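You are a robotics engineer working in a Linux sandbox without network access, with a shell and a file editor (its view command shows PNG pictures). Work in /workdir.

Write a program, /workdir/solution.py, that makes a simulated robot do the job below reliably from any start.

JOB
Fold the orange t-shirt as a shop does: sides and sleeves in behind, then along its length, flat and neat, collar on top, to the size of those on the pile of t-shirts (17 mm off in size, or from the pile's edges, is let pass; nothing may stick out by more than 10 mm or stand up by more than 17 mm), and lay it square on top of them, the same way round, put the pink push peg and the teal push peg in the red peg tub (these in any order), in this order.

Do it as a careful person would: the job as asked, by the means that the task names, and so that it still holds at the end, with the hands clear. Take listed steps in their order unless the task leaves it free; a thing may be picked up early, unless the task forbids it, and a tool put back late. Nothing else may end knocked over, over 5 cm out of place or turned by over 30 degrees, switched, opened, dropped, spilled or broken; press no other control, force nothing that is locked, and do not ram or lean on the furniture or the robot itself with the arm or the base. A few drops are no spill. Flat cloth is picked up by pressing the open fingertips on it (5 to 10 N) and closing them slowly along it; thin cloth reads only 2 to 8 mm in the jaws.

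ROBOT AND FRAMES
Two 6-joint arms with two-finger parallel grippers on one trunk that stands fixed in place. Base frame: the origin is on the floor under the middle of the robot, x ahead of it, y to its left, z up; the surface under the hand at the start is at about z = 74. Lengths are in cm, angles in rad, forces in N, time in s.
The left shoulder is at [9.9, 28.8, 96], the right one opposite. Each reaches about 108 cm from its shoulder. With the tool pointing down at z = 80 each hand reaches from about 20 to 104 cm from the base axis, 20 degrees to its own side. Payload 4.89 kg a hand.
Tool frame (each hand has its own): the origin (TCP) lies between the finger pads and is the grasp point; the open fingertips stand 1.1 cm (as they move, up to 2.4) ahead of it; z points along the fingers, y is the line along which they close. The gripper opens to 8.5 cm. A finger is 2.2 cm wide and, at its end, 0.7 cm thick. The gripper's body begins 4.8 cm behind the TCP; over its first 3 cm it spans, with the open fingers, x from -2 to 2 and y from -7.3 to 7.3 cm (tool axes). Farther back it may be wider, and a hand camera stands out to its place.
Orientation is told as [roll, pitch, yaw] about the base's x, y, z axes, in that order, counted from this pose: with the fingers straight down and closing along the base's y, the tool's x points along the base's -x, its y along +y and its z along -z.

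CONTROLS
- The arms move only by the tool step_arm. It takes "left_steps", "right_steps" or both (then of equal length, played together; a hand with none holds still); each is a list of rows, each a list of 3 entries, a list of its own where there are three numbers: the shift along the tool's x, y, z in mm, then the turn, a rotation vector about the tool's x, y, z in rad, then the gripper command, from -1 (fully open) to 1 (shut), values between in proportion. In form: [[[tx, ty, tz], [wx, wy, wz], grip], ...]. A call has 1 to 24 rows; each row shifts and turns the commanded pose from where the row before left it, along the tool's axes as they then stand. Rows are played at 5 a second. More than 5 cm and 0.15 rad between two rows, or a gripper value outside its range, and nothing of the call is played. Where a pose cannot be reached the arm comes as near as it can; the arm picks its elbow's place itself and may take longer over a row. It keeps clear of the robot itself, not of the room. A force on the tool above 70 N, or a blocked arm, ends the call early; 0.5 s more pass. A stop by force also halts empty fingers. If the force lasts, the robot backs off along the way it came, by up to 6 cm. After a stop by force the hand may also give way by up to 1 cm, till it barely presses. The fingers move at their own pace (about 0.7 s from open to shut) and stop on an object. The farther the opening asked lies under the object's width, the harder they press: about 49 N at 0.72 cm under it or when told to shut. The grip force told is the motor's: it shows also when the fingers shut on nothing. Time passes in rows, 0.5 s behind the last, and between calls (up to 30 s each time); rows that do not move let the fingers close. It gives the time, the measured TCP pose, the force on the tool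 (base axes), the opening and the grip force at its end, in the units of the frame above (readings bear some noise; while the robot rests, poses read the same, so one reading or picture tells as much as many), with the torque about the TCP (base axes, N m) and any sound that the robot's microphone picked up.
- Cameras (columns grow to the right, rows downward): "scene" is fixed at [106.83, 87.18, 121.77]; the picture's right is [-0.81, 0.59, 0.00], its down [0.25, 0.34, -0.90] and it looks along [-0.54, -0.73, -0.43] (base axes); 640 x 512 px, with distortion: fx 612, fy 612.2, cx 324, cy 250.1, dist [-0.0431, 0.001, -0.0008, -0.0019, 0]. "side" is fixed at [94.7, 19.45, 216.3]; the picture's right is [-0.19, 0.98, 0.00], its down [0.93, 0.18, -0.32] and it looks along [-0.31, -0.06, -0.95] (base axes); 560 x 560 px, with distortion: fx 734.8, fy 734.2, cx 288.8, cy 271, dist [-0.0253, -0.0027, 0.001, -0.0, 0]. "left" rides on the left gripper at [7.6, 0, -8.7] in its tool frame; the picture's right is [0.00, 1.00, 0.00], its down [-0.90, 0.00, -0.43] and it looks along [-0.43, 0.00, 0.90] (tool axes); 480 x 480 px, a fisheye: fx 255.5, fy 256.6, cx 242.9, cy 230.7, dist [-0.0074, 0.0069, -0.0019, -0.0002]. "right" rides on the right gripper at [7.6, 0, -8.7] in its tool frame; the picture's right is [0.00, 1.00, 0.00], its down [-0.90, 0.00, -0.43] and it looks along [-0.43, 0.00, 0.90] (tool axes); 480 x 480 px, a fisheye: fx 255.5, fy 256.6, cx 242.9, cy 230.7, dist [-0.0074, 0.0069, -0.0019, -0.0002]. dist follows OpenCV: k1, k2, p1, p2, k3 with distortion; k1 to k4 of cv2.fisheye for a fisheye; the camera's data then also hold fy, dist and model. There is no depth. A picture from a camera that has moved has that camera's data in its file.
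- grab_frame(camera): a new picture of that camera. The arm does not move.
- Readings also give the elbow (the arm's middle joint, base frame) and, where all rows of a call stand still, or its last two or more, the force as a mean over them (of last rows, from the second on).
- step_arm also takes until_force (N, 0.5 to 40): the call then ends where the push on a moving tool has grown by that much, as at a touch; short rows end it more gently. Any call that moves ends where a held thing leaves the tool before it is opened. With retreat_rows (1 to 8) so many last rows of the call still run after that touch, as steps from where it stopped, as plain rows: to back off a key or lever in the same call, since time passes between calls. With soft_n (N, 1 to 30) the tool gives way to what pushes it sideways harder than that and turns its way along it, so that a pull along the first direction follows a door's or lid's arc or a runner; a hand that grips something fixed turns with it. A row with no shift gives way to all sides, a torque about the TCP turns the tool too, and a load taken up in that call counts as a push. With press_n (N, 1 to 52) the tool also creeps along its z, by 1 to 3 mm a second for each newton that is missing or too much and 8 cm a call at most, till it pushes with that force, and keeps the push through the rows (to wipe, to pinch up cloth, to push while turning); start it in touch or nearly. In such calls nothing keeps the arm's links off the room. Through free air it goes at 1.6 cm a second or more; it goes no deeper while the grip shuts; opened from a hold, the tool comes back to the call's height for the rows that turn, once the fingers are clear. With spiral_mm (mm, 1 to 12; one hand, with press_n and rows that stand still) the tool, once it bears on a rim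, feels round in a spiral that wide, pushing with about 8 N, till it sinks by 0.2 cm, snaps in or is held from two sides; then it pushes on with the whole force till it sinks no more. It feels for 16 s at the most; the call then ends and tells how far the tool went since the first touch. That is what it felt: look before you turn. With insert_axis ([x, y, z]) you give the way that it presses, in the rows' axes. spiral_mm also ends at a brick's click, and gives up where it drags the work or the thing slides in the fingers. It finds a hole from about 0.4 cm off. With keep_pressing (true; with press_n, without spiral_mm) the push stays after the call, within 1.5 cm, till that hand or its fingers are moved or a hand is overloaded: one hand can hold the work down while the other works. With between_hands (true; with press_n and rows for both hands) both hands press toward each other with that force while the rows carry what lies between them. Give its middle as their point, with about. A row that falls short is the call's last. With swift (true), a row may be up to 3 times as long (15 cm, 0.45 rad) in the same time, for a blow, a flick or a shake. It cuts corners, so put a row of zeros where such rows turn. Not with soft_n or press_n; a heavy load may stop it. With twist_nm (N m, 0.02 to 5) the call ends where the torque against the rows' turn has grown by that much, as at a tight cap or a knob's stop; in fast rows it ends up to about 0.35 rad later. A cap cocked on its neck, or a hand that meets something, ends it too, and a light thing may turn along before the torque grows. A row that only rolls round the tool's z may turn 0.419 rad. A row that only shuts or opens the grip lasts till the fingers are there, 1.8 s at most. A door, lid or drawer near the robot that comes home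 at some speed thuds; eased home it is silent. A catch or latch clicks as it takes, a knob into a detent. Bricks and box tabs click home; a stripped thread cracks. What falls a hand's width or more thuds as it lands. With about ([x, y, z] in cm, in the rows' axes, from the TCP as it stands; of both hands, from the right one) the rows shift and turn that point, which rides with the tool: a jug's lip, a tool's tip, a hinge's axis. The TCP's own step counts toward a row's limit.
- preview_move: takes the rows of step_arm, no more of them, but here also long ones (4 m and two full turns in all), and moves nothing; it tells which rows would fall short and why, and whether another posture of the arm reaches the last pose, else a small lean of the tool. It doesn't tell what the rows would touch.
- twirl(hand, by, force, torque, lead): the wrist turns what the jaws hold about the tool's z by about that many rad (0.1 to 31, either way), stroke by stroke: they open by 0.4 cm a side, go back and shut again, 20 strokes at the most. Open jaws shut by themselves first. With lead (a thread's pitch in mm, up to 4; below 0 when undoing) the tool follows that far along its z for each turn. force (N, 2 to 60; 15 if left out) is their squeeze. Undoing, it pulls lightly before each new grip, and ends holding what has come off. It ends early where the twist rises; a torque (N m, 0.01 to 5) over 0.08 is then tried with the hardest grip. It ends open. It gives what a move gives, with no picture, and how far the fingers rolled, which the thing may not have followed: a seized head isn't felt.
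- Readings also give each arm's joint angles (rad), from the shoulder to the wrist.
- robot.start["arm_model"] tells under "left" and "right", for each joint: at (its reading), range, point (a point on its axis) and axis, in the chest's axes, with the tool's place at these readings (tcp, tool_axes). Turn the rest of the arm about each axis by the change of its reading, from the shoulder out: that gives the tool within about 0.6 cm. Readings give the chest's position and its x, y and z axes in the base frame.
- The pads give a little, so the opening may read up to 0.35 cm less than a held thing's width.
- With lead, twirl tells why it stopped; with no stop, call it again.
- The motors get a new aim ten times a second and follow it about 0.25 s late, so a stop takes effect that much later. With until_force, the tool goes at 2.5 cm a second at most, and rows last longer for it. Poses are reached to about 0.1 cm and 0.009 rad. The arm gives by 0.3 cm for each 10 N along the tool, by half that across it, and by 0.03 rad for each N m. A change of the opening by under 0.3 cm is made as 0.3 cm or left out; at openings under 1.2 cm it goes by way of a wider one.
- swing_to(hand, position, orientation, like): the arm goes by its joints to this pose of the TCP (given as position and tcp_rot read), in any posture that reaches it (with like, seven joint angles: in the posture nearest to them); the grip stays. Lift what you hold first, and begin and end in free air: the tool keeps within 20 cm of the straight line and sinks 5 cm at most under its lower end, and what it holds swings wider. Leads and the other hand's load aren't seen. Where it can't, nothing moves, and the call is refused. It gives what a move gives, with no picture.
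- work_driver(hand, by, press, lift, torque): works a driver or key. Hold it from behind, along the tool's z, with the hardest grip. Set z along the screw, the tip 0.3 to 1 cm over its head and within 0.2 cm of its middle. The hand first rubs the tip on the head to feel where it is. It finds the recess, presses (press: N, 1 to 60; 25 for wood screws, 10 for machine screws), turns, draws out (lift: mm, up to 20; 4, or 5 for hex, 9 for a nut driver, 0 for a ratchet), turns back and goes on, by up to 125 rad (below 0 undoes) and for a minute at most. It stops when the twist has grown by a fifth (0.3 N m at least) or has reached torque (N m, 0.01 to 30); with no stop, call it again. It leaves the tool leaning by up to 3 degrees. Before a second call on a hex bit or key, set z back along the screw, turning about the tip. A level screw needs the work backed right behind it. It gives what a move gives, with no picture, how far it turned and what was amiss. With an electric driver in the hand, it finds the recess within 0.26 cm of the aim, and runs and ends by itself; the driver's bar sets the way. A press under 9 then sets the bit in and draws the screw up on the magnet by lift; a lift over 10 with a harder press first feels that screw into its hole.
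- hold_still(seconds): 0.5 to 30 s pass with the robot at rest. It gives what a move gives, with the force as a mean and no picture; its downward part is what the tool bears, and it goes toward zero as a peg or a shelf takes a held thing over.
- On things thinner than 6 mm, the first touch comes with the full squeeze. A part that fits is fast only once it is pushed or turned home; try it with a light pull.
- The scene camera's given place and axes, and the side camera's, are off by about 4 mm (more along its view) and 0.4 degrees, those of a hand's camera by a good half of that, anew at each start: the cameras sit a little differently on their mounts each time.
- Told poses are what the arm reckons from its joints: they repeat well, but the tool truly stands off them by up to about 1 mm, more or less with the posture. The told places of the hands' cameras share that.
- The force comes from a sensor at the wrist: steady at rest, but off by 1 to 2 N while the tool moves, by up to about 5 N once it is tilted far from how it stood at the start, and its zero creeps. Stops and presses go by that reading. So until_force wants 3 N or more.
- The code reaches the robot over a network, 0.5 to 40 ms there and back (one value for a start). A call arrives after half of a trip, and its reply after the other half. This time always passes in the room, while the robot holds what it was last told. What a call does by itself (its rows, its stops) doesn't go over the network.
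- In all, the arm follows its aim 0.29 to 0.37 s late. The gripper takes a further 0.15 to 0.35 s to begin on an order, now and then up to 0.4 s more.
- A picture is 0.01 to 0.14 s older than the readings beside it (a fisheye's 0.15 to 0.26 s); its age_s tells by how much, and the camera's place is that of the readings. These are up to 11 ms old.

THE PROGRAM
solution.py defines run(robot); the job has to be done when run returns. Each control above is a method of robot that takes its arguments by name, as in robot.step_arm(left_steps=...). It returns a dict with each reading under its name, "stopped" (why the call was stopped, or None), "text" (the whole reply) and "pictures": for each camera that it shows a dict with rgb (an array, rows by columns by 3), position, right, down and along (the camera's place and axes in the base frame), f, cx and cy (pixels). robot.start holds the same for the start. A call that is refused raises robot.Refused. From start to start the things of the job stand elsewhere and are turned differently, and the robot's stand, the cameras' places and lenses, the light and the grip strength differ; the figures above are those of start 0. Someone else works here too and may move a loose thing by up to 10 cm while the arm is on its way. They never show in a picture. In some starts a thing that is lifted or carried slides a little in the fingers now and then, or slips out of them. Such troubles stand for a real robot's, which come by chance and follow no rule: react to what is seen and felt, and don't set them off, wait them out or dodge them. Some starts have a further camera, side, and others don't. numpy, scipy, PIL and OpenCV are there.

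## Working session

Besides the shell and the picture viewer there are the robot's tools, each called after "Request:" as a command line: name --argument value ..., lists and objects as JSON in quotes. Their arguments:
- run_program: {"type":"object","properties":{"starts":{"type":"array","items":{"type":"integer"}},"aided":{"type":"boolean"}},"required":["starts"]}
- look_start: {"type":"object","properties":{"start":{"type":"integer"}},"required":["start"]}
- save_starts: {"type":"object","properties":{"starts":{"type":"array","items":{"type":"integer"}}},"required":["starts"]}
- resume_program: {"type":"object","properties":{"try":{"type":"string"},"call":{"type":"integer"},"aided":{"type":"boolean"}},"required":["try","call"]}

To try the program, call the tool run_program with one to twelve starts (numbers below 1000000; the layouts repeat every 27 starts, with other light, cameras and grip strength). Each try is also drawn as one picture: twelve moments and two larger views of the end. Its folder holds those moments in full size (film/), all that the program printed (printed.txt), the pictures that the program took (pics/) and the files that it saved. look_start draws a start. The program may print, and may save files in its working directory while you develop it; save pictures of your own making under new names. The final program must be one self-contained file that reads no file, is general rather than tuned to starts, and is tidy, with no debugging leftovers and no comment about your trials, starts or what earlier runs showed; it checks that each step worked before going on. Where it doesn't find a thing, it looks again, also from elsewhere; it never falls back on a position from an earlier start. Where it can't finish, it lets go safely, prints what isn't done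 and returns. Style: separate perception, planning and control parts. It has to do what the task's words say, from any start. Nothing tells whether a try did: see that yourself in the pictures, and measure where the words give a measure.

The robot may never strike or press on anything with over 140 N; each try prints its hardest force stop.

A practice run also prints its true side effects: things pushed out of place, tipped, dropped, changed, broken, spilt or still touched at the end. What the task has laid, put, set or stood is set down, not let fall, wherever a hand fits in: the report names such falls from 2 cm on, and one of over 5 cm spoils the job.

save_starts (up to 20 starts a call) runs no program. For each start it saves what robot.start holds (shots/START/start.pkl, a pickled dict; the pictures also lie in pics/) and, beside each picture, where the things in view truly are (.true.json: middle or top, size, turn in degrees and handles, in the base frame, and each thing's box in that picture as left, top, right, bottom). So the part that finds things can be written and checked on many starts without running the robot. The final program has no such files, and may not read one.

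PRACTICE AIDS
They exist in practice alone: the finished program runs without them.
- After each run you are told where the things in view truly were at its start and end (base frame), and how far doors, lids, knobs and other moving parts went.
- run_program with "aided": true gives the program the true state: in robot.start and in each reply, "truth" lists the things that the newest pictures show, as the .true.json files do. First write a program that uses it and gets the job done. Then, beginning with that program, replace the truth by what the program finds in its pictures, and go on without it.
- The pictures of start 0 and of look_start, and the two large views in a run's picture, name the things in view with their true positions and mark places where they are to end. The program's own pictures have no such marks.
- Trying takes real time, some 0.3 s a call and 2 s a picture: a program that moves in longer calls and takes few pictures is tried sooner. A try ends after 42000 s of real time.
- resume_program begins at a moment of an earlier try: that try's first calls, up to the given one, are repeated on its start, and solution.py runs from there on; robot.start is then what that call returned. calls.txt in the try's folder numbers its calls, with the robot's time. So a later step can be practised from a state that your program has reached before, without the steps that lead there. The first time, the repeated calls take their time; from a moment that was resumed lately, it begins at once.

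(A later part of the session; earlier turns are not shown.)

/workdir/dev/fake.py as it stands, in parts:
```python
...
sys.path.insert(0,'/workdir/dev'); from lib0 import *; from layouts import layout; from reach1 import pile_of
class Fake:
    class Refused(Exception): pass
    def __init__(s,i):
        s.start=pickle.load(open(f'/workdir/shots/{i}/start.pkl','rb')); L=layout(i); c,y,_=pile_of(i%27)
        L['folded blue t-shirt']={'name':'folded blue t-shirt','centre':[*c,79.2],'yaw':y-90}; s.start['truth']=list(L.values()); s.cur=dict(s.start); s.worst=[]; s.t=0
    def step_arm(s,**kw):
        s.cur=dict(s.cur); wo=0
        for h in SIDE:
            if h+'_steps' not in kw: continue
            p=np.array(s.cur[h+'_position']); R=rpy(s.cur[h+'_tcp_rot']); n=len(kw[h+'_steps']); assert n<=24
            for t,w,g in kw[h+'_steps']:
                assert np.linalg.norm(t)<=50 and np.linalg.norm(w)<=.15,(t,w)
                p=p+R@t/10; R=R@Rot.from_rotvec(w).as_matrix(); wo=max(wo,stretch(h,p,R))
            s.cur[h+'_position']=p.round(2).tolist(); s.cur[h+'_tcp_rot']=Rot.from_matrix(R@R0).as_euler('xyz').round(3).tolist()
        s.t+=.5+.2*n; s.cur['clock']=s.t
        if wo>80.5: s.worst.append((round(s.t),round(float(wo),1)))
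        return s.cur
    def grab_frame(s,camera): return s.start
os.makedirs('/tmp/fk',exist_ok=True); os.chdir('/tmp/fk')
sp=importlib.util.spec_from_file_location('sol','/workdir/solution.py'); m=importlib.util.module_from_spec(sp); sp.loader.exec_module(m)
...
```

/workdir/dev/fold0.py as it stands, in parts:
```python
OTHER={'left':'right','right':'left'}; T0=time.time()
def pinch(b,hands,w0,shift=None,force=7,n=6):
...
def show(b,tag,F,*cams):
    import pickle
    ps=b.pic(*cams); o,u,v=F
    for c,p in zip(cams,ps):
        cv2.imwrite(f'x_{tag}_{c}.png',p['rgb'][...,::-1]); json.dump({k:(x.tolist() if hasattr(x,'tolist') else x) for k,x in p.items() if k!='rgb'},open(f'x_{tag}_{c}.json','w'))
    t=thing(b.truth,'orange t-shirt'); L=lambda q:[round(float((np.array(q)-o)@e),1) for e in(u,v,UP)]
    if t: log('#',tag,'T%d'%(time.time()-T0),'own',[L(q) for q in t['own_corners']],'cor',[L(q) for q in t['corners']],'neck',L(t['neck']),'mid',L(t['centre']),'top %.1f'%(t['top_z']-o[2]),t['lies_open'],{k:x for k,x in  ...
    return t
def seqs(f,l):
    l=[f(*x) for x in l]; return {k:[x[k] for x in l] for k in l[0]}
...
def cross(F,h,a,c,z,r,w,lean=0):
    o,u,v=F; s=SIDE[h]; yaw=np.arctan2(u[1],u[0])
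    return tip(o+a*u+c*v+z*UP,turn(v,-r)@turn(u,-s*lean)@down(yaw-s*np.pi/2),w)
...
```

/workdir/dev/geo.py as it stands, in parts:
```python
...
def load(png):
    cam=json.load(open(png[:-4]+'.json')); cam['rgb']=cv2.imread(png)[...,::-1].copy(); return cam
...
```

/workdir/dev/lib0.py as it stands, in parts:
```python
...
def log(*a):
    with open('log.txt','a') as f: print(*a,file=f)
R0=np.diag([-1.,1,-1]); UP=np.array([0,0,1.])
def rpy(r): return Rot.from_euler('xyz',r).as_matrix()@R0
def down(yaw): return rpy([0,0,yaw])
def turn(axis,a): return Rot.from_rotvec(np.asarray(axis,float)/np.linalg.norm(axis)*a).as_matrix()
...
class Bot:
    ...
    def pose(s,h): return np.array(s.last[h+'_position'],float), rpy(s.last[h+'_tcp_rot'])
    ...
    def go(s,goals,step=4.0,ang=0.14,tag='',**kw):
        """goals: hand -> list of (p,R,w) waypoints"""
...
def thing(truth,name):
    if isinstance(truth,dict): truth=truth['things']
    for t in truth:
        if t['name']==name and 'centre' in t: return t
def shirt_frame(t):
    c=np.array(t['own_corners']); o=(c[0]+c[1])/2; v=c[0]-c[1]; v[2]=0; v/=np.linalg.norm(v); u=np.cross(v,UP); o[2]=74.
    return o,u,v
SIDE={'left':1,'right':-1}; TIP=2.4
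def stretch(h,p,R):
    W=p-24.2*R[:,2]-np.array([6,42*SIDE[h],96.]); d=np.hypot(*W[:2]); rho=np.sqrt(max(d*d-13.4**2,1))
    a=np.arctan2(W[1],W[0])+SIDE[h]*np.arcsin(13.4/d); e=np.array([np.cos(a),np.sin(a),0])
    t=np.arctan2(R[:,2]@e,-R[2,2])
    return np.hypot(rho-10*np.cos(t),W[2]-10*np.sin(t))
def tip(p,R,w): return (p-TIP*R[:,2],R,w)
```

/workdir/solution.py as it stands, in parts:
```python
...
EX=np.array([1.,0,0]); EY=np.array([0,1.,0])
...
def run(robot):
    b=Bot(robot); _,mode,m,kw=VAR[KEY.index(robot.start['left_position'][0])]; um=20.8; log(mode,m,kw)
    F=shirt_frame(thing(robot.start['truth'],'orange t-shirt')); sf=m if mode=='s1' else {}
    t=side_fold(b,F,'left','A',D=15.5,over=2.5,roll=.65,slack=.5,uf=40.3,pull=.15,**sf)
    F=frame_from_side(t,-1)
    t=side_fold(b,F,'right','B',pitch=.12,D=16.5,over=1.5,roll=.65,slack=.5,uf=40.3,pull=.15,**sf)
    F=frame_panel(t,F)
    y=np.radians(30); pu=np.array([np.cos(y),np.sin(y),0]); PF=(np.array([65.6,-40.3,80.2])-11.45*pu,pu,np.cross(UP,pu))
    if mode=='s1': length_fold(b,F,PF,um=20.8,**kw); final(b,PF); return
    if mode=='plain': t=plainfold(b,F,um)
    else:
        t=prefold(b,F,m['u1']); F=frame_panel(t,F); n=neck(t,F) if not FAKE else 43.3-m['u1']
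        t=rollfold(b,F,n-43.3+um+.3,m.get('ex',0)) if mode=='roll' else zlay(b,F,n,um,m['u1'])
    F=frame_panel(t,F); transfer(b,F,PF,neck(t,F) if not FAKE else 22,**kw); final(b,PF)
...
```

View /workdir/view/a.jpg

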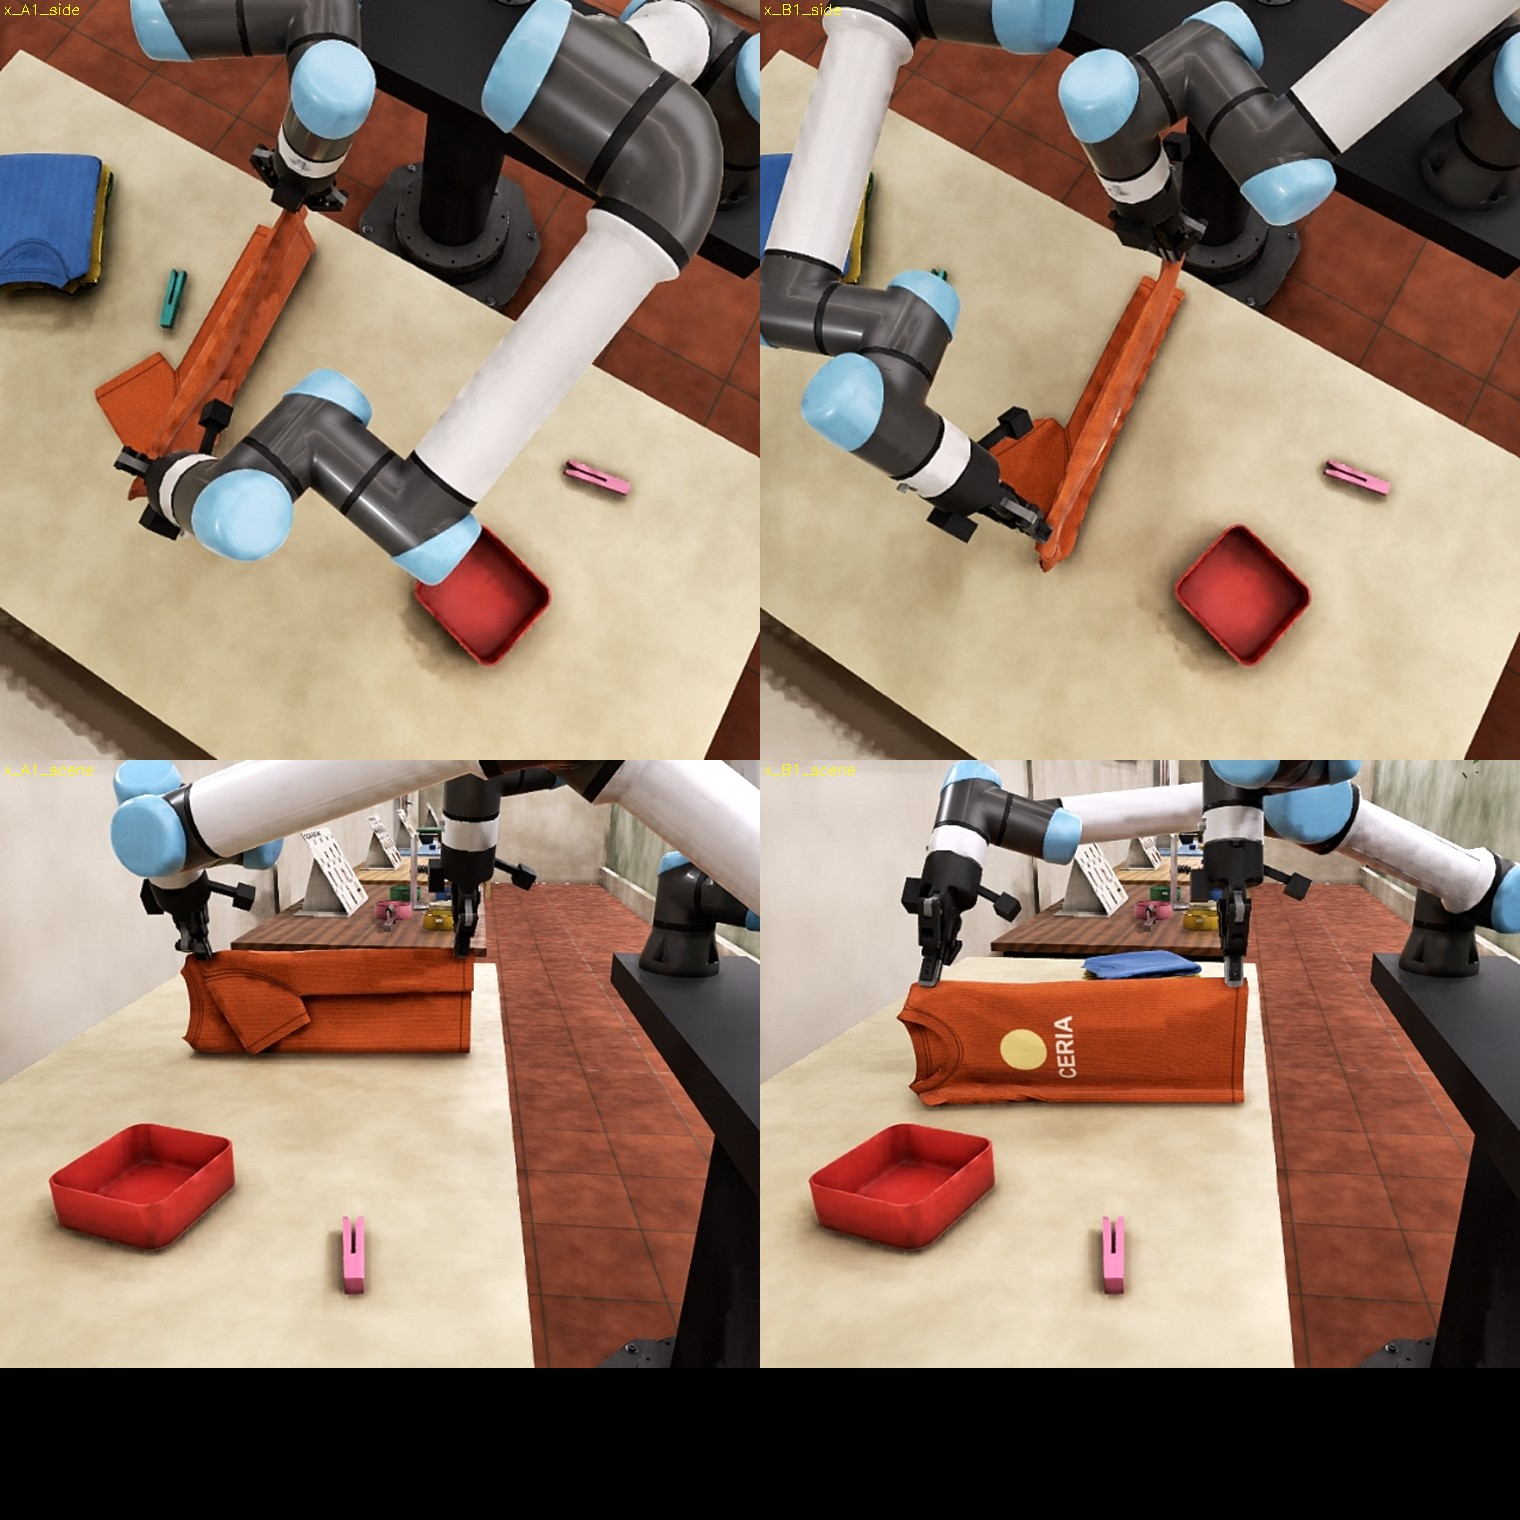

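```bash
cd /workdir; cat > dev/kin.py <<'E'
def arm(h,p,R):
    """returns (stretch, q6, capsules)"""
    s=SIDE[h]; B=np.array([6,42*s,96.]); z=R[:,2]; W=p-24.2*z; D=W-B; d=np.hypot(*D[:2])
    a=np.arctan2(D[1],D[0])+s*np.arcsin(min(13.4/d,1)); e=np.array([np.cos(a),np.sin(a),0]); n=np.array([-e[1],e[0],0])
    a5=np.cross(z,n); a5/=np.linalg.norm(a5); W2=W-10*a5; W1=W2+s*12.7*n
    x,y=(W1-B)@e,W1[2]-96; L=np.hypot(x,y); c=np.clip((L*L+42.5**2-39.2**2)/(2*L*42.5),-1,1); t=np.arctan2(y,x)+np.arccos(c)
    E=B+42.5*(np.cos(t)*e+np.sin(t)*UP); S=-s*13.8*n
    q6=s*np.arctan2(R[:,0]@np.cross(z,a5),-R[:,0]@a5)
    caps=[(B+S,E+S,5.6),(E+S,E+s*2*n,6),(E,W1,4.3),(W1+s*3*n,W2,4.2),(W2-4*a5,W,4.2),(W-4*z,p-8*z,4.2),(p-8*z,p+z,2.5),(p-7*z-5*R[:,1],p-7*z+5*R[:,1],2.2),(p-10*z-6*R[:,0],p-9*z+8.5*R[:,0],2.2)]
    return L,q6,caps
def gap(A,B):
    t=np.linspace(0,1,9)[:,None]
    P=[(np.vstack([a+t*(b-a) for a,b,r in C]),np.repeat([r for _,_,r in C],9)) for C in (A,B)]
    return (np.linalg.norm(P[0][0][:,None]-P[1][0][None],axis=2)-P[0][1][:,None]-P[1][1][None]).min()
E
python3 - <<'E'
import sys,pickle; sys.path.insert(0,'dev'); from lib0 import *
exec(open('dev/kin.py').read())
for i in (0,5,7,25):
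    s=pickle.load(open(f'shots/{i}/start.pkl','rb'))
    for h in SIDE:
        L,q6,c=arm(h,np.array(s[h+'_position']),rpy(s[h+'_tcp_rot'])); print(h,round(q6,3),s[h+'_joint angles'][-1],c[2][0].round(1),s[h+'_elbow'])
E
grep -h '^above\|^lift\|^lay' runs/008_start5/log.txt | python3 -c "
import sys,re,ast; sys.path.insert(0,'dev'); from lib0 import *
exec(open('dev/kin.py').read())
for l in sys.stdin:
    v=[np.array(ast.literal_eval(x)) for x in re.findall(r'\[.*?\]',l)]
    A=arm('left',v[0],rpy(v[1])); B=arm('right',v[3],rpy(v[4])); print(l[:12],round(gap(A[2],B[2]),1),round(A[0]),round(B[0]))
"
```

```text
left -0.288 -0.288 [  3.1  41.1 138.4] [3.29, 40.51, 138.4]
right 0.424 0.424 [ 17.3 -36.9 136.7] [17.0, -36.3, 136.69]
left -0.329 -0.33 [  1.   40.3 138.2] [1.19, 39.61, 138.19]
right 0.448 0.449 [ 18.9 -35.8 136. ] [18.62, -35.19, 135.99]
left 0.147 0.147 [  7.   41.9 138.5] [6.9, 41.2, 138.5]
right 0.19 0.19 [  8.2 -41.6 138.4] [8.08, -40.9, 138.39]
left -0.088 -0.089 [ 18.8  43.1 136.5] [18.79, 42.41, 136.49]
right 0.185 0.185 [  7.7 -41.7 138.5] [7.49, -40.99, 138.52]
above t=3.7  8.2 72 56
lift t=10.3  11.0 73 54
lay t=12.8   8.3 69 57
lay t=15.3   7.2 66 63
above t=23.1 5.7 52 78
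lift t=29.9  12.7 49 79
lay t=32.3   6.5 53 76
lay t=34.7   4.3 59 73
above t=45.9 4.4 49 61
lift t=59.2  4.7 49 60
lay t=66.7   4.5 75 41
lay t=69.4   4.3 75 34
```

```bash
cd /workdir; cat > dev/fd0.py <<'E'
L0={'left':0,'right':0}; BOTH=['left','right']; EX=np.array([1.,0,0]); EY=np.array([0,1.,0])
def frame(o,yaw): u=np.array([np.cos(yaw),np.sin(yaw),0]); return np.array([o[0],o[1],74.]),u,np.cross(UP,u)
def yaw_of(F): return np.arctan2(F[1][1],F[1][0])
def reach(h,p,R,w,axis,lo=0,hi=.8):
    for t in np.arange(lo,hi,.02):
        x=tip(p+1.1*np.sin(t)*UP,turn(axis,-t)@R,w)
        if stretch(h,*x[:2])<79.8: break
    return x
def pair(c,Q,r,w,g,lean,hands):
    return {h:tip(c+SIDE[h]*g*Q[:,1],Q@turn(EY,-r)@turn(EX,-SIDE[h]*lean[h])@down(-SIDE[h]*np.pi/2),w) for h in hands}
def sweep(b,F,keys,g=6.5,lean=L0,hands=BOTH,step=2.5,tag=''):
    o,u,v=F; Q=np.column_stack([u,v,UP])
    f=lambda a,z,r,w=0:{h:(x[0]+UP*1.1*np.sin(lean[h]),x[1],x[2]) for h,x in pair(o+a*u+z*UP,Q,r,w,g,lean,hands).items()}
    b.go(seqs(f,keys),step=step,tag=tag)
def flip(b,F,G,s,a=9.6,w0=3.2,roll=.6,bulge=2,drag=1.5,uf=40.3,un=2):
    h='left' if s>0 else 'right'; n=OTHER[h]; o,u,v=F; y0=yaw_of(F); y1=yaw_of(G)+s*np.pi; mid=(uf+un)/2; half=(uf-un)/2
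    def both(c,y,z,r,w=0,rf=1,rn=1):
        _,e,m=frame(c,y); c=np.array([c[0],c[1],74+z])
        A=reach(h,c+half*e,turn(e,s*r*rf)@down(y+np.pi),w,m)
        return {h:A,n:reach(n,c-half*e,turn(e,s*r*rn)@down(y),w,-m)}
    c0=o+mid*u+s*a*v
    p,R=b.pose(h); b.go({h:[(p,down(-s*1.5),8.5),(p,down(y0-s*np.pi),8.5)]},tag='yaw')
    b.go(seqs(both,[(c0,y0,12,0,w0),(c0,y0,.6,0,w0)]),step=4.8,tag='above'); pinch(b,[h,n],w0)
    Lh=25.3+a-w0/2; top=Lh+2.5; at=lambda m:G[0]-mid*G[1]+s*m*G[2]; c1=c0-s*12*v-3*u; c2=at(-25.3-drag-1)
    b.go(seqs(both,[(c0-s*2*v,y0,7,0),(c0-s*8*v-u,y0,20,0),(c1,y0,top,0)]),step=3.6,tag='lift'); show(b,'A1',F,'scene','side')
    K=[(c1+(c2-c1)*t**2-np.sin(np.pi*t)*4*EX,y0+(y1-y0)*t,top,roll*t**2,0,1,0) for t in np.linspace(0,1,9)[1:]]
    b.go(seqs(both,K),step=4,ang=.145,tag='turn'); show(b,'A2',F,'scene','side')
    K=[]
    for t in (0,.2,.4,.6,.8,.92,1):
        k=bulge*np.sin(np.pi*t)**.7; K.append((at(-25.3+Lh*t+k+drag*(t-1)+.3),y1,Lh*(1-t)+k*.5+1.3*t,roll,0,1-.3*t,.7*t))
    b.go(seqs(both,K[:5]),step=2.8,tag='lay'); show(b,'A3',F,'scene','side')
    b.go(seqs(both,K[5:]),step=1.8,tag='lay'); m=Lh-25.3+.3
    b.go(seqs(both,[(at(m+d),y1,z,roll,2.2,.7,.7) for d,z in((0,1.35),(.05,1.4),(.1,1.45),(1.6,4),(2,9))]),step=3,tag='open')
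    b.go({n:(G[0]-14*G[1]-s*8*G[2]+26*UP,None,8.5),h:(G[0]-38*G[1]+s*2*G[2]+26*UP,None,8.5)},step=4.8,tag='park')
    b.go({n:(None,turn(UP,-s*1.5)@b.pose(n)[1],8.5)}); b.go({n:(None,down(yaw_of(G)),8.5),h:(None,down(yaw_of(G)),8.5)})
    return show(b,'A4',G,'left','right','scene','side')
def open_side_frame(t,s):
    c=np.array(t['own_corners']); hem,sl=(c[1],c[2]) if s>0 else (c[0],c[3])
    d=hem-sl; yaw=np.arctan2(d[1],d[0])-s*np.arctan2(8.6,34.7); _,u,v=frame(hem,yaw)
    return frame(hem+s*16.65*v,yaw)
def flap(b,G,s,c=9.75,w0=2.6,inset=.3,roll=.5,us=32,skew=.46,peak=.9,over=.4):
    n='left' if s>0 else 'right'; h=OTHER[n]; o,u,v=G; y=yaw_of(G); d=inset+.7+w0/2
    P=lambda a,m,z:o-a*u-s*m*v+z*UP
    eh=16.65-d; es=20.4+(us-24.8)*.495-d*np.cos(skew); ua=us+d*np.sin(skew)
    def both(f,z,r,w=0,dz=0,dm=0):
        rh=eh-w0/2-c; rs=es-w0/2-c; e=abs(f)==1; t=(1-f)/2
        mh=c+f*rh+(w0/2 if f==1 else 0)-over*t-dm; ms=c+f*rs+(w0/2 if f==1 else 0)-over*t-dm
        return {h:reach(h,P(2.2,mh,z*rh+dz),turn(u,-s*r)@down(y),w,v),n:tip(P(ua,ms,z*rs+dz),turn(u,-s*r)@down(y+s*skew*f),w)}
    b.go(seqs(both,[(1,0,0,w0,12),(1,0,0,w0,.6)]),step=4.8,tag='above'); pinch(b,[h,n],w0); show(b,'B0',G,'left','right')
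    b.go(seqs(both,[(.85,.45*peak,.1*roll,0,.3),(.45,.85*peak,.3*roll,0,.5),(0,peak,.6*roll,0,.8)]),step=2.4,tag='lift'); show(b,'B1',G,'scene','side')
    b.go(seqs(both,[(-.45,.75*peak,roll,0,1),(-.8,.35*peak,roll,0,1.1),(-1,0,roll,0,1.3)]),step=2,tag='lay'); show(b,'B2',G,'left','right','scene')
    b.go(seqs(both,[(-1,0,roll,2.4,z,m) for m,z in((0,1.35),(.05,1.4),(.1,1.45),(2,3.5),(3,9))]),step=3,tag='open')
    b.go({h:(o-14*u-s*14*v+26*UP,down(y),8.5),n:(o-32*u+s*14*v+26*UP,down(y),8.5)},step=4.8,tag='park')
    return show(b,'B4',G,'left','right','scene','side')
def strip_frame(t,G):
    c=np.array(t['own_corners']); o=(c[0]+c[1])/2; k=np.array(sorted(t['corners'],key=lambda q:-(np.array(q)@G[1]))); o=(k[0]+k[1])/2
    d=o-np.array(t['neck']); return frame(o,np.arctan2(d[1],d[0])),np.linalg.norm(d[:2])
def halve(b,G,neck,w0=2.8,inset=.2,short=1.3,peak=.85,r=-.5,g=6.5):
    d=inset+.7+w0/2; k=dict(g=g,lean={'left':.15,'right':.15})
    sweep(b,G,[(-d-8,14,0,w0),(-d,5,0,w0),(-d,1.1,0,w0)],step=4.8,tag='above',**k); pinch(b,BOTH,w0); show(b,'C0',G,'left','right')
    end=neck-short; c=end/2; L=c-d-w0/2
    K=[(-c+L*np.cos(t)-.3*t/np.pi,L*np.sin(t)*(1-(1-peak)*np.sin(t)**.5)+1.6*t/np.pi,r*min(1,t/2.4)) for t in np.radians([18,42,66,90,114,138,160,180])]
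    sweep(b,G,K[:4],step=3.2,tag='lift',**k); show(b,'C1',G,'right','scene','side')
    sweep(b,G,K[4:],step=2.5,tag='lay',**k); show(b,'C2',G,'right','scene'); a,z,_=K[-1]
    sweep(b,G,[(a,z,r,2.4),(a-.05,z+.05,r,2.4),(a-.1,z+.1,r,2.4),(a-2,z+2.3,r,2.4),(a-2,z+8,r*.5,2.4),(-33,22,0,8.5)],step=3,tag='open',**k)
    return show(b,'C4',G,'left','right','scene','side')
def transfer(b,G,PF,neck,fold,w0=3.4,back=1.4,r0=.1,r=.4,drag=2.5,brush=3,g=6.5,shift=0,force=7):
    k=dict(g=g,lean={'left':.35,'right':.05}); p=-neck+back
    sweep(b,G,[(p,9,r0,w0),(p,1.8,r0,w0)],step=4.8,tag='above',**k); pinch(b,BOTH,w0,{h:G[1]*shift for h in BOTH},force); show(b,'T0',G,'left','right','scene')
    L=fold-p-w0/2+.3
    sweep(b,G,[(fold-L*.9,L*.4,r0),(fold-L*.55,L*.8,0),(fold-L*.15,L+1,0),(fold,L+9,0)],step=3,tag='lift',**k); show(b,'T1',G,'left','right','scene','side')
    sweep(b,PF,[(-drag-1,L+3,0),(-drag,L+.3,0)],step=3.4,tag='carry',**k); show(b,'P1',PF,'right','scene')
    K=[(.3+np.cos(t)*L*(1-.07*np.sin(2*t))-drag*t/1.57,.3+np.sin(t)*L*(1-.07*np.sin(2*t))+1.7*(1-t/1.57),r*(1-t/1.57)) for t in np.radians([74,58,42,26,12,0])]
    sweep(b,PF,K,step=2.2,tag='lay',**k); show(b,'P3',PF,'left','right','scene','side'); a,z,_=K[-1]
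    sweep(b,PF,[(a,z,r,3),(a+.05,z+.05,r,3),(a+.1,z+.1,r,3),(a+brush,z+.6,r,3),(a+brush-2*r,z+7,r,3)],step=2.5,tag='open',**k)
def final(b,PF):
    y=yaw_of(PF)
    b.go({'left':(np.array([55,2,102.]),None,8.5)},step=4.8,tag='park')
    b.go({'right':(PF[0]+13*PF[1]+25*UP,down(y),8.5)},step=4.8,tag='park'); show(b,'P4',PF,'right','scene','side')
    b.go({'right':(PF[0]+11*PF[1]+17*PF[2]+10*UP,turn(PF[1],-.55)@down(y-np.pi/2),8.5)},step=4.8,tag='park'); show(b,'P5',PF,'right')
FAKE=False
E
cat > dev/e8.py <<'E'
VAR=[(5,{},{},{},{}),
(32,dict(bulge=0.5),dict(roll=0),dict(r=0),dict(r=0,brush=0)),
(59,dict(bulge=3.5,drag=3),dict(peak=.7),dict(peak=.7),dict(w0=4.5,back=2)),
(86,dict(roll=.3),dict(w0=3.2,inset=0),dict(short=.7),dict(r=.5,brush=0)),
(113,dict(a=9.3),dict(c=9.4,skew=0,us=33),dict(r=-.8),dict(shift=1.2,back=.8,w0=4)),
(140,dict(roll=.9),dict(roll=.8,over=.8),dict(g=7.3,short=2),dict(g=7.5,back=2.2,w0=4,r0=.2)),
(167,{},dict(inset=.8),dict(inset=.8),dict(force=10,r=-.15,brush=2)),
(194,dict(w0=2.6),dict(us=30.5),dict(g=6),dict(g=6,w0=2.8,back=1,drag=4))]
KEY=[50.0,51.12,53.2,55.79,55.69,47.98]+@@
def run(robot):
    b=Bot(robot); _,k1,k2,k3,k4=VAR[KEY.index(robot.start['left_position'][0])]; log(k1,k2,k3,k4); s=1
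    F=shirt_frame(thing(robot.start['truth'],'orange t-shirt')); G=frame((88,6),0)
    t=flip(b,F,G,s,**k1); G=G if FAKE else open_side_frame(t,s)
    t=flap(b,G,s,**k2); G,n=(G,43.3) if FAKE else strip_frame(t,G)
    t=halve(b,G,n,**k3)
    if not FAKE:
        k=np.array(sorted(t['corners'],key=lambda q:-(np.array(q)@G[1]))); f=(k[0]+k[1])/2; d=f-np.array(t['neck']); G=frame(f,np.arctan2(d[1],d[0])); n=np.linalg.norm(d[:2])
    else: G=frame(G[0]-21.3*G[1],0); n=22
    y=np.radians(30); pu=np.array([np.cos(y),np.sin(y),0]); PF=(np.array([65.6,-40.3,80.2])-11.45*pu,pu,np.cross(UP,pu))
    transfer(b,G,PF,n,0,**k4); final(b,PF)
E
python3 - <<'E'
import pickle
k=[pickle.load(open(f'/workdir/shots/{i}/start.pkl','rb'))['left_position'][0] for i in [167,194]]
s=open('/workdir/dev/e8.py').read().replace('@@',repr(k)); open('/workdir/dev/e8.py','w').write(s)
s=open('/workdir/dev/fake.py').read()
a=s.index('    def step_arm'); e=s.index('    def grab_frame')
s=s[:a]+'''    def step_arm(s,**kw):
        s.cur=dict(s.cur); P={h:[np.array(s.cur[h+'_position']),rpy(s.cur[h+'_tcp_rot'])] for h in SIDE}; n=len(kw.get('left_steps') or kw['right_steps']); assert n<=24
        wo=q=0; g=99
        for i in range(n):
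            for h in SIDE:
                if h+'_steps' in kw:
                    t,w,_=kw[h+'_steps'][i]; assert np.linalg.norm(t)<=50 and np.linalg.norm(w)<=.15,(t,w)
                    P[h]=[P[h][0]+P[h][1]@t/10,P[h][1]@Rot.from_rotvec(w).as_matrix()]
            A=[arm(h,*P[h]) for h in SIDE]; wo=max(wo,A[0][0],A[1][0]); q=max(q,abs(A[0][1]),abs(A[1][1])); g=min(g,gap(A[0][2],A[1][2]))
        for h in SIDE: s.cur[h+'_position']=P[h][0].round(2).tolist(); s.cur[h+'_tcp_rot']=Rot.from_matrix(P[h][1]@R0).as_euler('xyz').round(3).tolist()
        s.t+=.5+.2*n; s.cur['clock']=s.t
        if wo>80.5 or q>3.02 or g<3.5: s.worst.append((round(s.t),'L%.1f q%.2f g%.1f'%(wo,q,g)))
        return s.cur
'''+s[e:]
s=s.replace("class Fake","exec(open('/workdir/dev/kin.py').read())\nclass Fake"); open('/workdir/dev/fake.py','w').write(s)
E
cat dev/lib0.py dev/fold0.py dev/fd0.py dev/e8.py > solution.py; rm -f /tmp/fk/log.txt; python3 dev/fake.py 5 32 59 86 113 140 167 194; grep -v '^#' /tmp/fk/log.txt | head -36 | sed 's/F\[[^]]*\]//g; s/w[0-9.]* g[0-9]*//g'
```

```text
5 t 91 [(5, 'L59.3 q3.07 g31.3'), (8, 'L73.2 q3.14 g5.7'), (20, 'L79.3 q3.06 g4.0'), (25, 'L79.8 q3.05 g4.5'), (26, 'L81.9 q2.54 g-0.7'), (28, 'L83.1 q2.45 g-0.6'), (30, 'L79.7 q2.58 g-2.6'), (33, 'L91.0 q2.38 g-1.9'), (36, 'L90.6 q0.71 g9.4'), (46, 'L79.8 q0.58 g2.5'), (53, 'L77.6 q1.42 g0.4'), (54, 'L77.2 q1.42 g0.4'), (56, 'L77.2 q1.42 g0.4'), (59, 'L77.2 q1.42 g0.4'), (62, 'L69.8 q1.40 g0.4'), (65, 'L57.3 q1.38 g0.4'), (66, 'L53.3 q1.38 g0.8'), (68, 'L43.6 q1.38 g2.0'), (70, 'L43.6 q1.38 g2.0'), (73, 'L69.7 q1.45 g2.0'), (77, 'L80.3 q2.60 g1.5'), (81, 'L79.2 q2.56 g2.0'), (83, 'L77.1 q2.38 g2.0')]
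32 t 91 [(5, 'L57.9 q3.12 g32.7'), (8, 'L73.3 q3.14 g5.7'), (20, 'L79.3 q3.06 g4.0'), (25, 'L79.7 q3.05 g4.5'), (26, 'L81.9 q2.55 g-0.6'), (28, 'L83.1 q2.45 g-0.6'), (30, 'L79.7 q2.58 g-2.6'), (33, 'L91.0 q2.38 g-1.9'), (36, 'L90.6 q0.71 g9.4'), (53, 'L77.6 q1.42 g0.4'), (54, 'L77.2 q1.42 g0.4'), (56, 'L77.2 q1.42 g0.4'), (59, 'L76.4 q1.42 g0.4'), (62, 'L61.3 q1.37 g0.4'), (65, 'L56.5 q1.33 g0.4'), (66, 'L53.3 q1.38 g0.8'), (68, 'L43.6 q1.38 g2.0'), (70, 'L43.6 q1.38 g2.0'), (73, 'L69.7 q1.45 g2.0'), (77, 'L80.3 q2.60 g1.5'), (81, 'L79.2 q2.55 g2.0'), (83, 'L78.5 q2.30 g2.0')]
59 t 90 [(5, 'L52.0 q3.13 g33.5'), (8, 'L73.3 q3.10 g5.7'), (20, 'L79.5 q3.07 g2.9'), (24, 'L79.8 q3.07 g3.5'), (26, 'L81.9 q2.53 g-0.6'), (28, 'L83.1 q2.45 g-0.6'), (30, 'L79.7 q2.58 g-2.6'), (32, 'L91.0 q2.38 g-1.9'), (35, 'L90.6 q0.71 g9.4'), (45, 'L79.8 q0.58 g3.3'), (52, 'L77.6 q1.42 g0.4'), (54, 'L77.2 q1.42 g0.4'), (56, 'L77.2 q1.42 g0.4'), (58, 'L77.1 q1.42 g0.4'), (61, 'L69.1 q1.40 g0.4'), (64, 'L57.3 q1.38 g0.4'), (65, 'L53.5 q1.39 g0.8'), (67, 'L44.0 q1.39 g2.0'), (69, 'L44.0 q1.39 g2.0'), (72, 'L69.1 q1.45 g2.0'), (76, 'L79.9 q2.60 g1.5'), (80, 'L78.8 q2.56 g2.0'), (82, 'L77.0 q2.40 g2.0')]
86 t 91 [(5, 'L59.7 q3.10 g42.3'), (8, 'L73.3 q3.12 g5.7'), (20, 'L79.3 q3.06 g0.8'), (24, 'L79.8 q3.05 g1.3'), (26, 'L79.8 q2.63 g3.1'), (28, 'L79.8 q2.57 g0.7'), (30, 'L76.5 q2.70 g-0.4'), (32, 'L86.0 q2.54 g-0.5'), (36, 'L86.1 q0.80 g9.4'), (46, 'L79.8 q0.57 g3.0'), (53, 'L77.6 q1.42 g0.4'), (54, 'L77.2 q1.42 g0.4'), (56, 'L77.2 q1.42 g0.4'), (59, 'L77.2 q1.42 g0.4'), (62, 'L69.6 q1.40 g0.4'), (65, 'L56.8 q1.38 g0.4'), (66, 'L53.3 q1.38 g0.8'), (68, 'L43.6 q1.38 g2.0'), (70, 'L43.6 q1.38 g2.0'), (73, 'L69.7 q1.45 g2.0'), (77, 'L80.3 q2.60 g1.5'), (81, 'L79.2 q2.56 g2.0'), (83, 'L76.5 q2.41 g2.0')]
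113 t 92 [(5, 'L59.7 q3.13 g38.0'), (8, 'L73.4 q3.14 g5.8'), (20, 'L79.7 q3.06 g3.6'), (25, 'L79.7 q3.05 g4.4'), (26, 'L81.7 q2.54 g-0.7'), (28, 'L82.9 q2.46 g-0.7'), (30, 'L79.5 q2.58 g-2.6'), (33, 'L91.0 q2.38 g-1.9'), (36, 'L90.6 q0.71 g9.4'), (46, 'L79.8 q0.59 g3.1'), (53, 'L77.6 q1.42 g0.4'), (55, 'L77.2 q1.42 g0.4'), (57, 'L77.2 q1.42 g0.4'), (59, 'L79.3 q1.43 g0.4'), (62, 'L74.8 q1.44 g0.4'), (65, 'L64.2 q1.43 g0.4'), (67, 'L53.2 q1.38 g0.8'), (68, 'L43.2 q1.38 g2.0'), (70, 'L44.0 q1.39 g2.0'), (74, 'L69.8 q1.45 g2.0'), (78, 'L80.4 q2.60 g1.5'), (82, 'L79.3 q2.56 g2.0'), (84, 'L77.2 q2.38 g2.0')]
140 t 92 [(5, 'L57.6 q3.10 g33.3'), (8, 'L73.2 q3.14 g5.7'), (20, 'L79.3 q3.06 g7.2'), (25, 'L79.7 q3.05 g0.9'), (26, 'L86.2 q2.41 g0.8'), (28, 'L87.5 q2.23 g1.6'), (30, 'L84.0 q2.38 g-2.7'), (33, 'L94.6 q2.14 g-1.0'), (36, 'L93.8 q0.69 g9.4'), (44, 'L79.7 q1.11 g2.8'), (46, 'L80.0 q0.94 g-4.3'), (48, 'L81.8 q0.99 g-1.7'), (50, 'L79.1 q0.87 g1.5'), (54, 'L77.3 q1.43 g2.0'), (55, 'L76.9 q1.43 g2.0'), (57, 'L76.9 q1.43 g2.0'), (60, 'L76.8 q1.43 g2.0'), (62, 'L69.7 q1.42 g2.0'), (65, 'L57.5 q1.40 g2.0'), (67, 'L52.4 q1.41 g2.5'), (78, 'L79.0 q2.61 g3.4')]
167 t 91 [(5, 'L60.1 q3.11 g37.3'), (8, 'L73.3 q3.13 g5.7'), (20, 'L79.3 q3.06 g4.0'), (25, 'L79.8 q3.05 g4.5'), (26, 'L81.9 q2.54 g-0.7'), (28, 'L83.1 q2.45 g-0.6'), (30, 'L79.7 q2.58 g-2.6'), (33, 'L91.0 q2.38 g-1.9'), (36, 'L90.6 q0.71 g9.4'), (46, 'L79.7 q0.57 g3.1'), (53, 'L77.1 q1.42 g0.4'), (54, 'L76.7 q1.42 g0.4'), (56, 'L76.7 q1.42 g0.4'), (59, 'L76.6 q1.42 g0.4'), (62, 'L69.7 q1.40 g0.4'), (64, 'L57.8 q1.38 g0.4'), (66, 'L53.3 q1.38 g0.8'), (68, 'L43.6 q1.38 g2.0'), (70, 'L43.6 q1.38 g2.0'), (73, 'L69.7 q1.45 g2.0'), (77, 'L80.3 q2.60 g1.5'), (81, 'L79.1 q2.55 g2.0'), (83, 'L79.8 q2.26 g2.0')]
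194 t 91 [(5, 'L55.1 q3.11 g37.1'), (8, 'L73.3 q3.11 g5.7'), (20, 'L79.5 q3.06 g3.8'), (24, 'L79.8 q3.05 g4.3'), (26, 'L82.1 q2.53 g-0.6'), (28, 'L83.4 q2.45 g-0.6'), (30, 'L79.9 q2.58 g-2.6'), (32, 'L91.0 q2.38 g-1.9'), (35, 'L90.6 q0.71 g9.4'), (45, 'L79.8 q0.58 g1.9'), (47, 'L79.7 q0.63 g2.9'), (52, 'L77.8 q1.41 g-0.6'), (54, 'L77.5 q1.41 g-0.6'), (56, 'L77.5 q1.41 g-0.6'), (59, 'L77.4 q1.41 g-0.6'), (62, 'L70.0 q1.40 g-0.6'), (64, 'L57.6 q1.38 g-0.6'), (66, 'L53.6 q1.37 g-0.2'), (67, 'L43.7 q1.37 g1.0'), (70, 'L43.7 q1.37 g1.0'), (73, 'L70.2 q1.44 g1.0'), (77, 'L81.1 q2.62 g0.6'), (81, 'L79.9 q2.58 g1.0'), (83, 'L77.7 q2.37 g1.0')]
{} {} {} {}
yaw t=4.9  | l [50.0, 42.87, 101.66] [0.0, 0.0, -3.018]   | r [55.96, -3.13, 100.51] [0.0, 0.0, 0.0]  
above t=8.0  | l [84.46, 16.73, 77.0] [0.0, 0.0, -3.018]   | r [46.45, 12.02, 77.0] [0.0, 0.0, 0.123]  
press t=9.5  | l [84.46, 16.73, 77.0] [0.0, 0.0, -3.018]   | r [46.45, 12.02, 77.0] [0.0, 0.0, 0.123]  
pinch t=11.6  | l [84.48, 16.73, 77.0] [0.0, 0.0, -3.018]   | r [46.43, 12.02, 77.0] [0.0, 0.0, 0.123]  
lift t=14.3  | l [82.44, 4.39, 112.38] [0.0, 0.22, -3.018]   | r [44.95, -0.25, 112.2] [0.0, 0.0, 0.123]  
turn t=20.5  | l [47.7, -20.45, 111.79] [-0.6, -0.0, -0.0]   | r [85.76, -21.8, 112.3] [-0.0, 0.1, -3.141]  
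lay t=24.6  | l [47.7, 9.78, 84.54] [-0.456, 0.0, -0.0]   | r [84.87, 9.51, 84.9] [0.336, 0.52, 3.142]  
lay t=26.5  | l [47.7, 15.28, 77.49] [-0.42, 0.0, -0.0]   | r [84.46, 15.28, 77.63] [0.42, 0.78, 3.142]  
open t=28.2  | l [47.7, 17.28, 85.19] [-0.42, 0.0, -0.0]   | r [84.46, 17.28, 85.33] [0.42, 0.78, 3.142]  
park t=29.9  | l [50.0, 8.0, 100.0] [-0.42, 0.0, 0.0]   | r [74.0, -2.0, 100.0] [0.42, 0.78, -3.141]  
 t=32.6  | l [50.0, 8.0, 100.0] [-0.42, 0.0, 0.0]   | r [74.0, -2.0, 100.0] [0.42, 0.78, 1.642]  
 t=35.5  | l [50.0, 8.0, 100.0] [-0.0, 0.0, 0.0]   | r [74.0, -2.0, 100.0] [-0.0, 0.0, 0.0]  
above t=37.8  | l [54.98, -15.9, 77.0] [0.0, 0.0, 0.46]   | r [85.8, -8.35, 77.0] [0.0, 0.0, 0.0]  
press t=39.3  | l [54.98, -15.9, 77.0] [0.0, 0.0, 0.46]   | r [85.8, -8.35, 77.0] [0.0, 0.0, 0.0]  
pinch t=41.4  | l [54.97, -15.91, 77.0] [0.0, 0.0, 0.46]   | r [85.78, -8.35, 77.0] [0.0, 0.0, 0.0]  
lift t=43.7  | l [54.98, -2.84, 86.86] [-0.3, 0.0, 0.0]   | r [85.57, -2.84, 80.16] [-0.3, -0.1, 0.0]  
lay t=45.8  | l [54.98, 8.65, 77.41] [-0.455, -0.214, -0.41]   | r [85.1, 1.1, 77.65] [-0.5, -0.34, 0.0]  
open t=47.5  | l [54.98, 11.65, 85.11] [-0.455, -0.214, -0.41]   | r [84.86, 4.1, 85.38] [-0.5, -0.46, 0.0]  
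park t=49.0  | l [56.0, 20.0, 100.0] [0.0, 0.0, 0.0]   | r [74.0, -8.0, 100.0] [-0.0, 0.0, -0.0]  
above t=52.7  | l [85.7, 12.86, 77.64] [0.0, -0.15, -1.571]   | r [85.7, -0.86, 77.64] [0.0, -0.15, 1.571]  
press t=54.2  | l [85.7, 12.86, 77.64] [0.0, -0.15, -1.571]   | r [85.7, -0.86, 77.64] [0.0, -0.15, 1.571]  
pinch t=56.3  | l [85.7, 12.88, 77.64] [0.0, -0.15, -1.571]   | r [85.7, -0.88, 77.64] [0.0, -0.15, 1.571]  
lift t=59.0  | l [67.61, 12.86, 91.92] [-0.331, -0.142, -1.522]   | r [67.61, -0.86, 91.92] [0.331, -0.142, 1.522]  
lay t=61.9  | l [50.54, 12.86, 77.85] [-0.505, -0.132, -1.498]   | r [50.54, -0.86, 77.85] [0.505, -0.132, 1.498]  
open t=64.6  | l [55.0, 12.86, 98.54] [0.0, -0.15, -1.571]   | r [55.0, -0.86, 98.54] [0.0, -0.15, 1.571]  
above t=66.3  | l [45.87, 13.32, 78.42] [0.106, -0.348, -1.607]   | r [45.86, -0.62, 78.24] [-0.1, -0.05, 1.576]  
press t=67.8  | l [45.87, 13.32, 78.42] [0.106, -0.348, -1.607]   | r [45.86, -0.62, 78.24] [-0.1, -0.05, 1.576]  
pinch t=69.9  | l [45.87, 13.34, 78.41] [0.106, -0.348, -1.607]   | r [45.86, -0.64, 78.24] [-0.1, -0.05, 1.576]  
lift t=73.2  | l [66.7, 13.32, 104.83] [0.0, -0.35, -1.571]   | r [66.7, -0.62, 104.65] [0.0, -0.05, 1.571]  
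carry t=77.3  | l [49.86, -40.93, 102.33] [0.0, -0.35, -1.047]   | r [56.83, -53.01, 102.15] [0.0, -0.05, 2.094]  
lay t=81.2  | l [68.15, -30.37, 84.65] [0.423, -0.321, -1.188]   | r [75.07, -42.47, 84.46] [-0.4, -0.046, 2.114]  
open t=83.3  | l [70.05, -29.27, 91.65] [0.423, -0.321, -1.188]   | r [76.98, -41.37, 91.46] [-0.4, -0.046, 2.114]  
park t=85.4  | l [55.0, 2.0, 102.0] [0.423, -0.321, -1.188]   | r [76.98, -41.37, 91.46] [-0.4, -0.046, 2.114]  
park t=88.3  | l [55.0, 2.0, 102.0] [0.423, -0.321, -1.188]   | r [66.94, -39.52, 105.2] [0.0, 0.0, 0.524]  
park t=91.2  | l [55.0, 2.0, 102.0] [0.423, -0.321, -1.188]   | r [56.71, -25.8, 90.2] [-0.0, -0.55, -1.047]  
```

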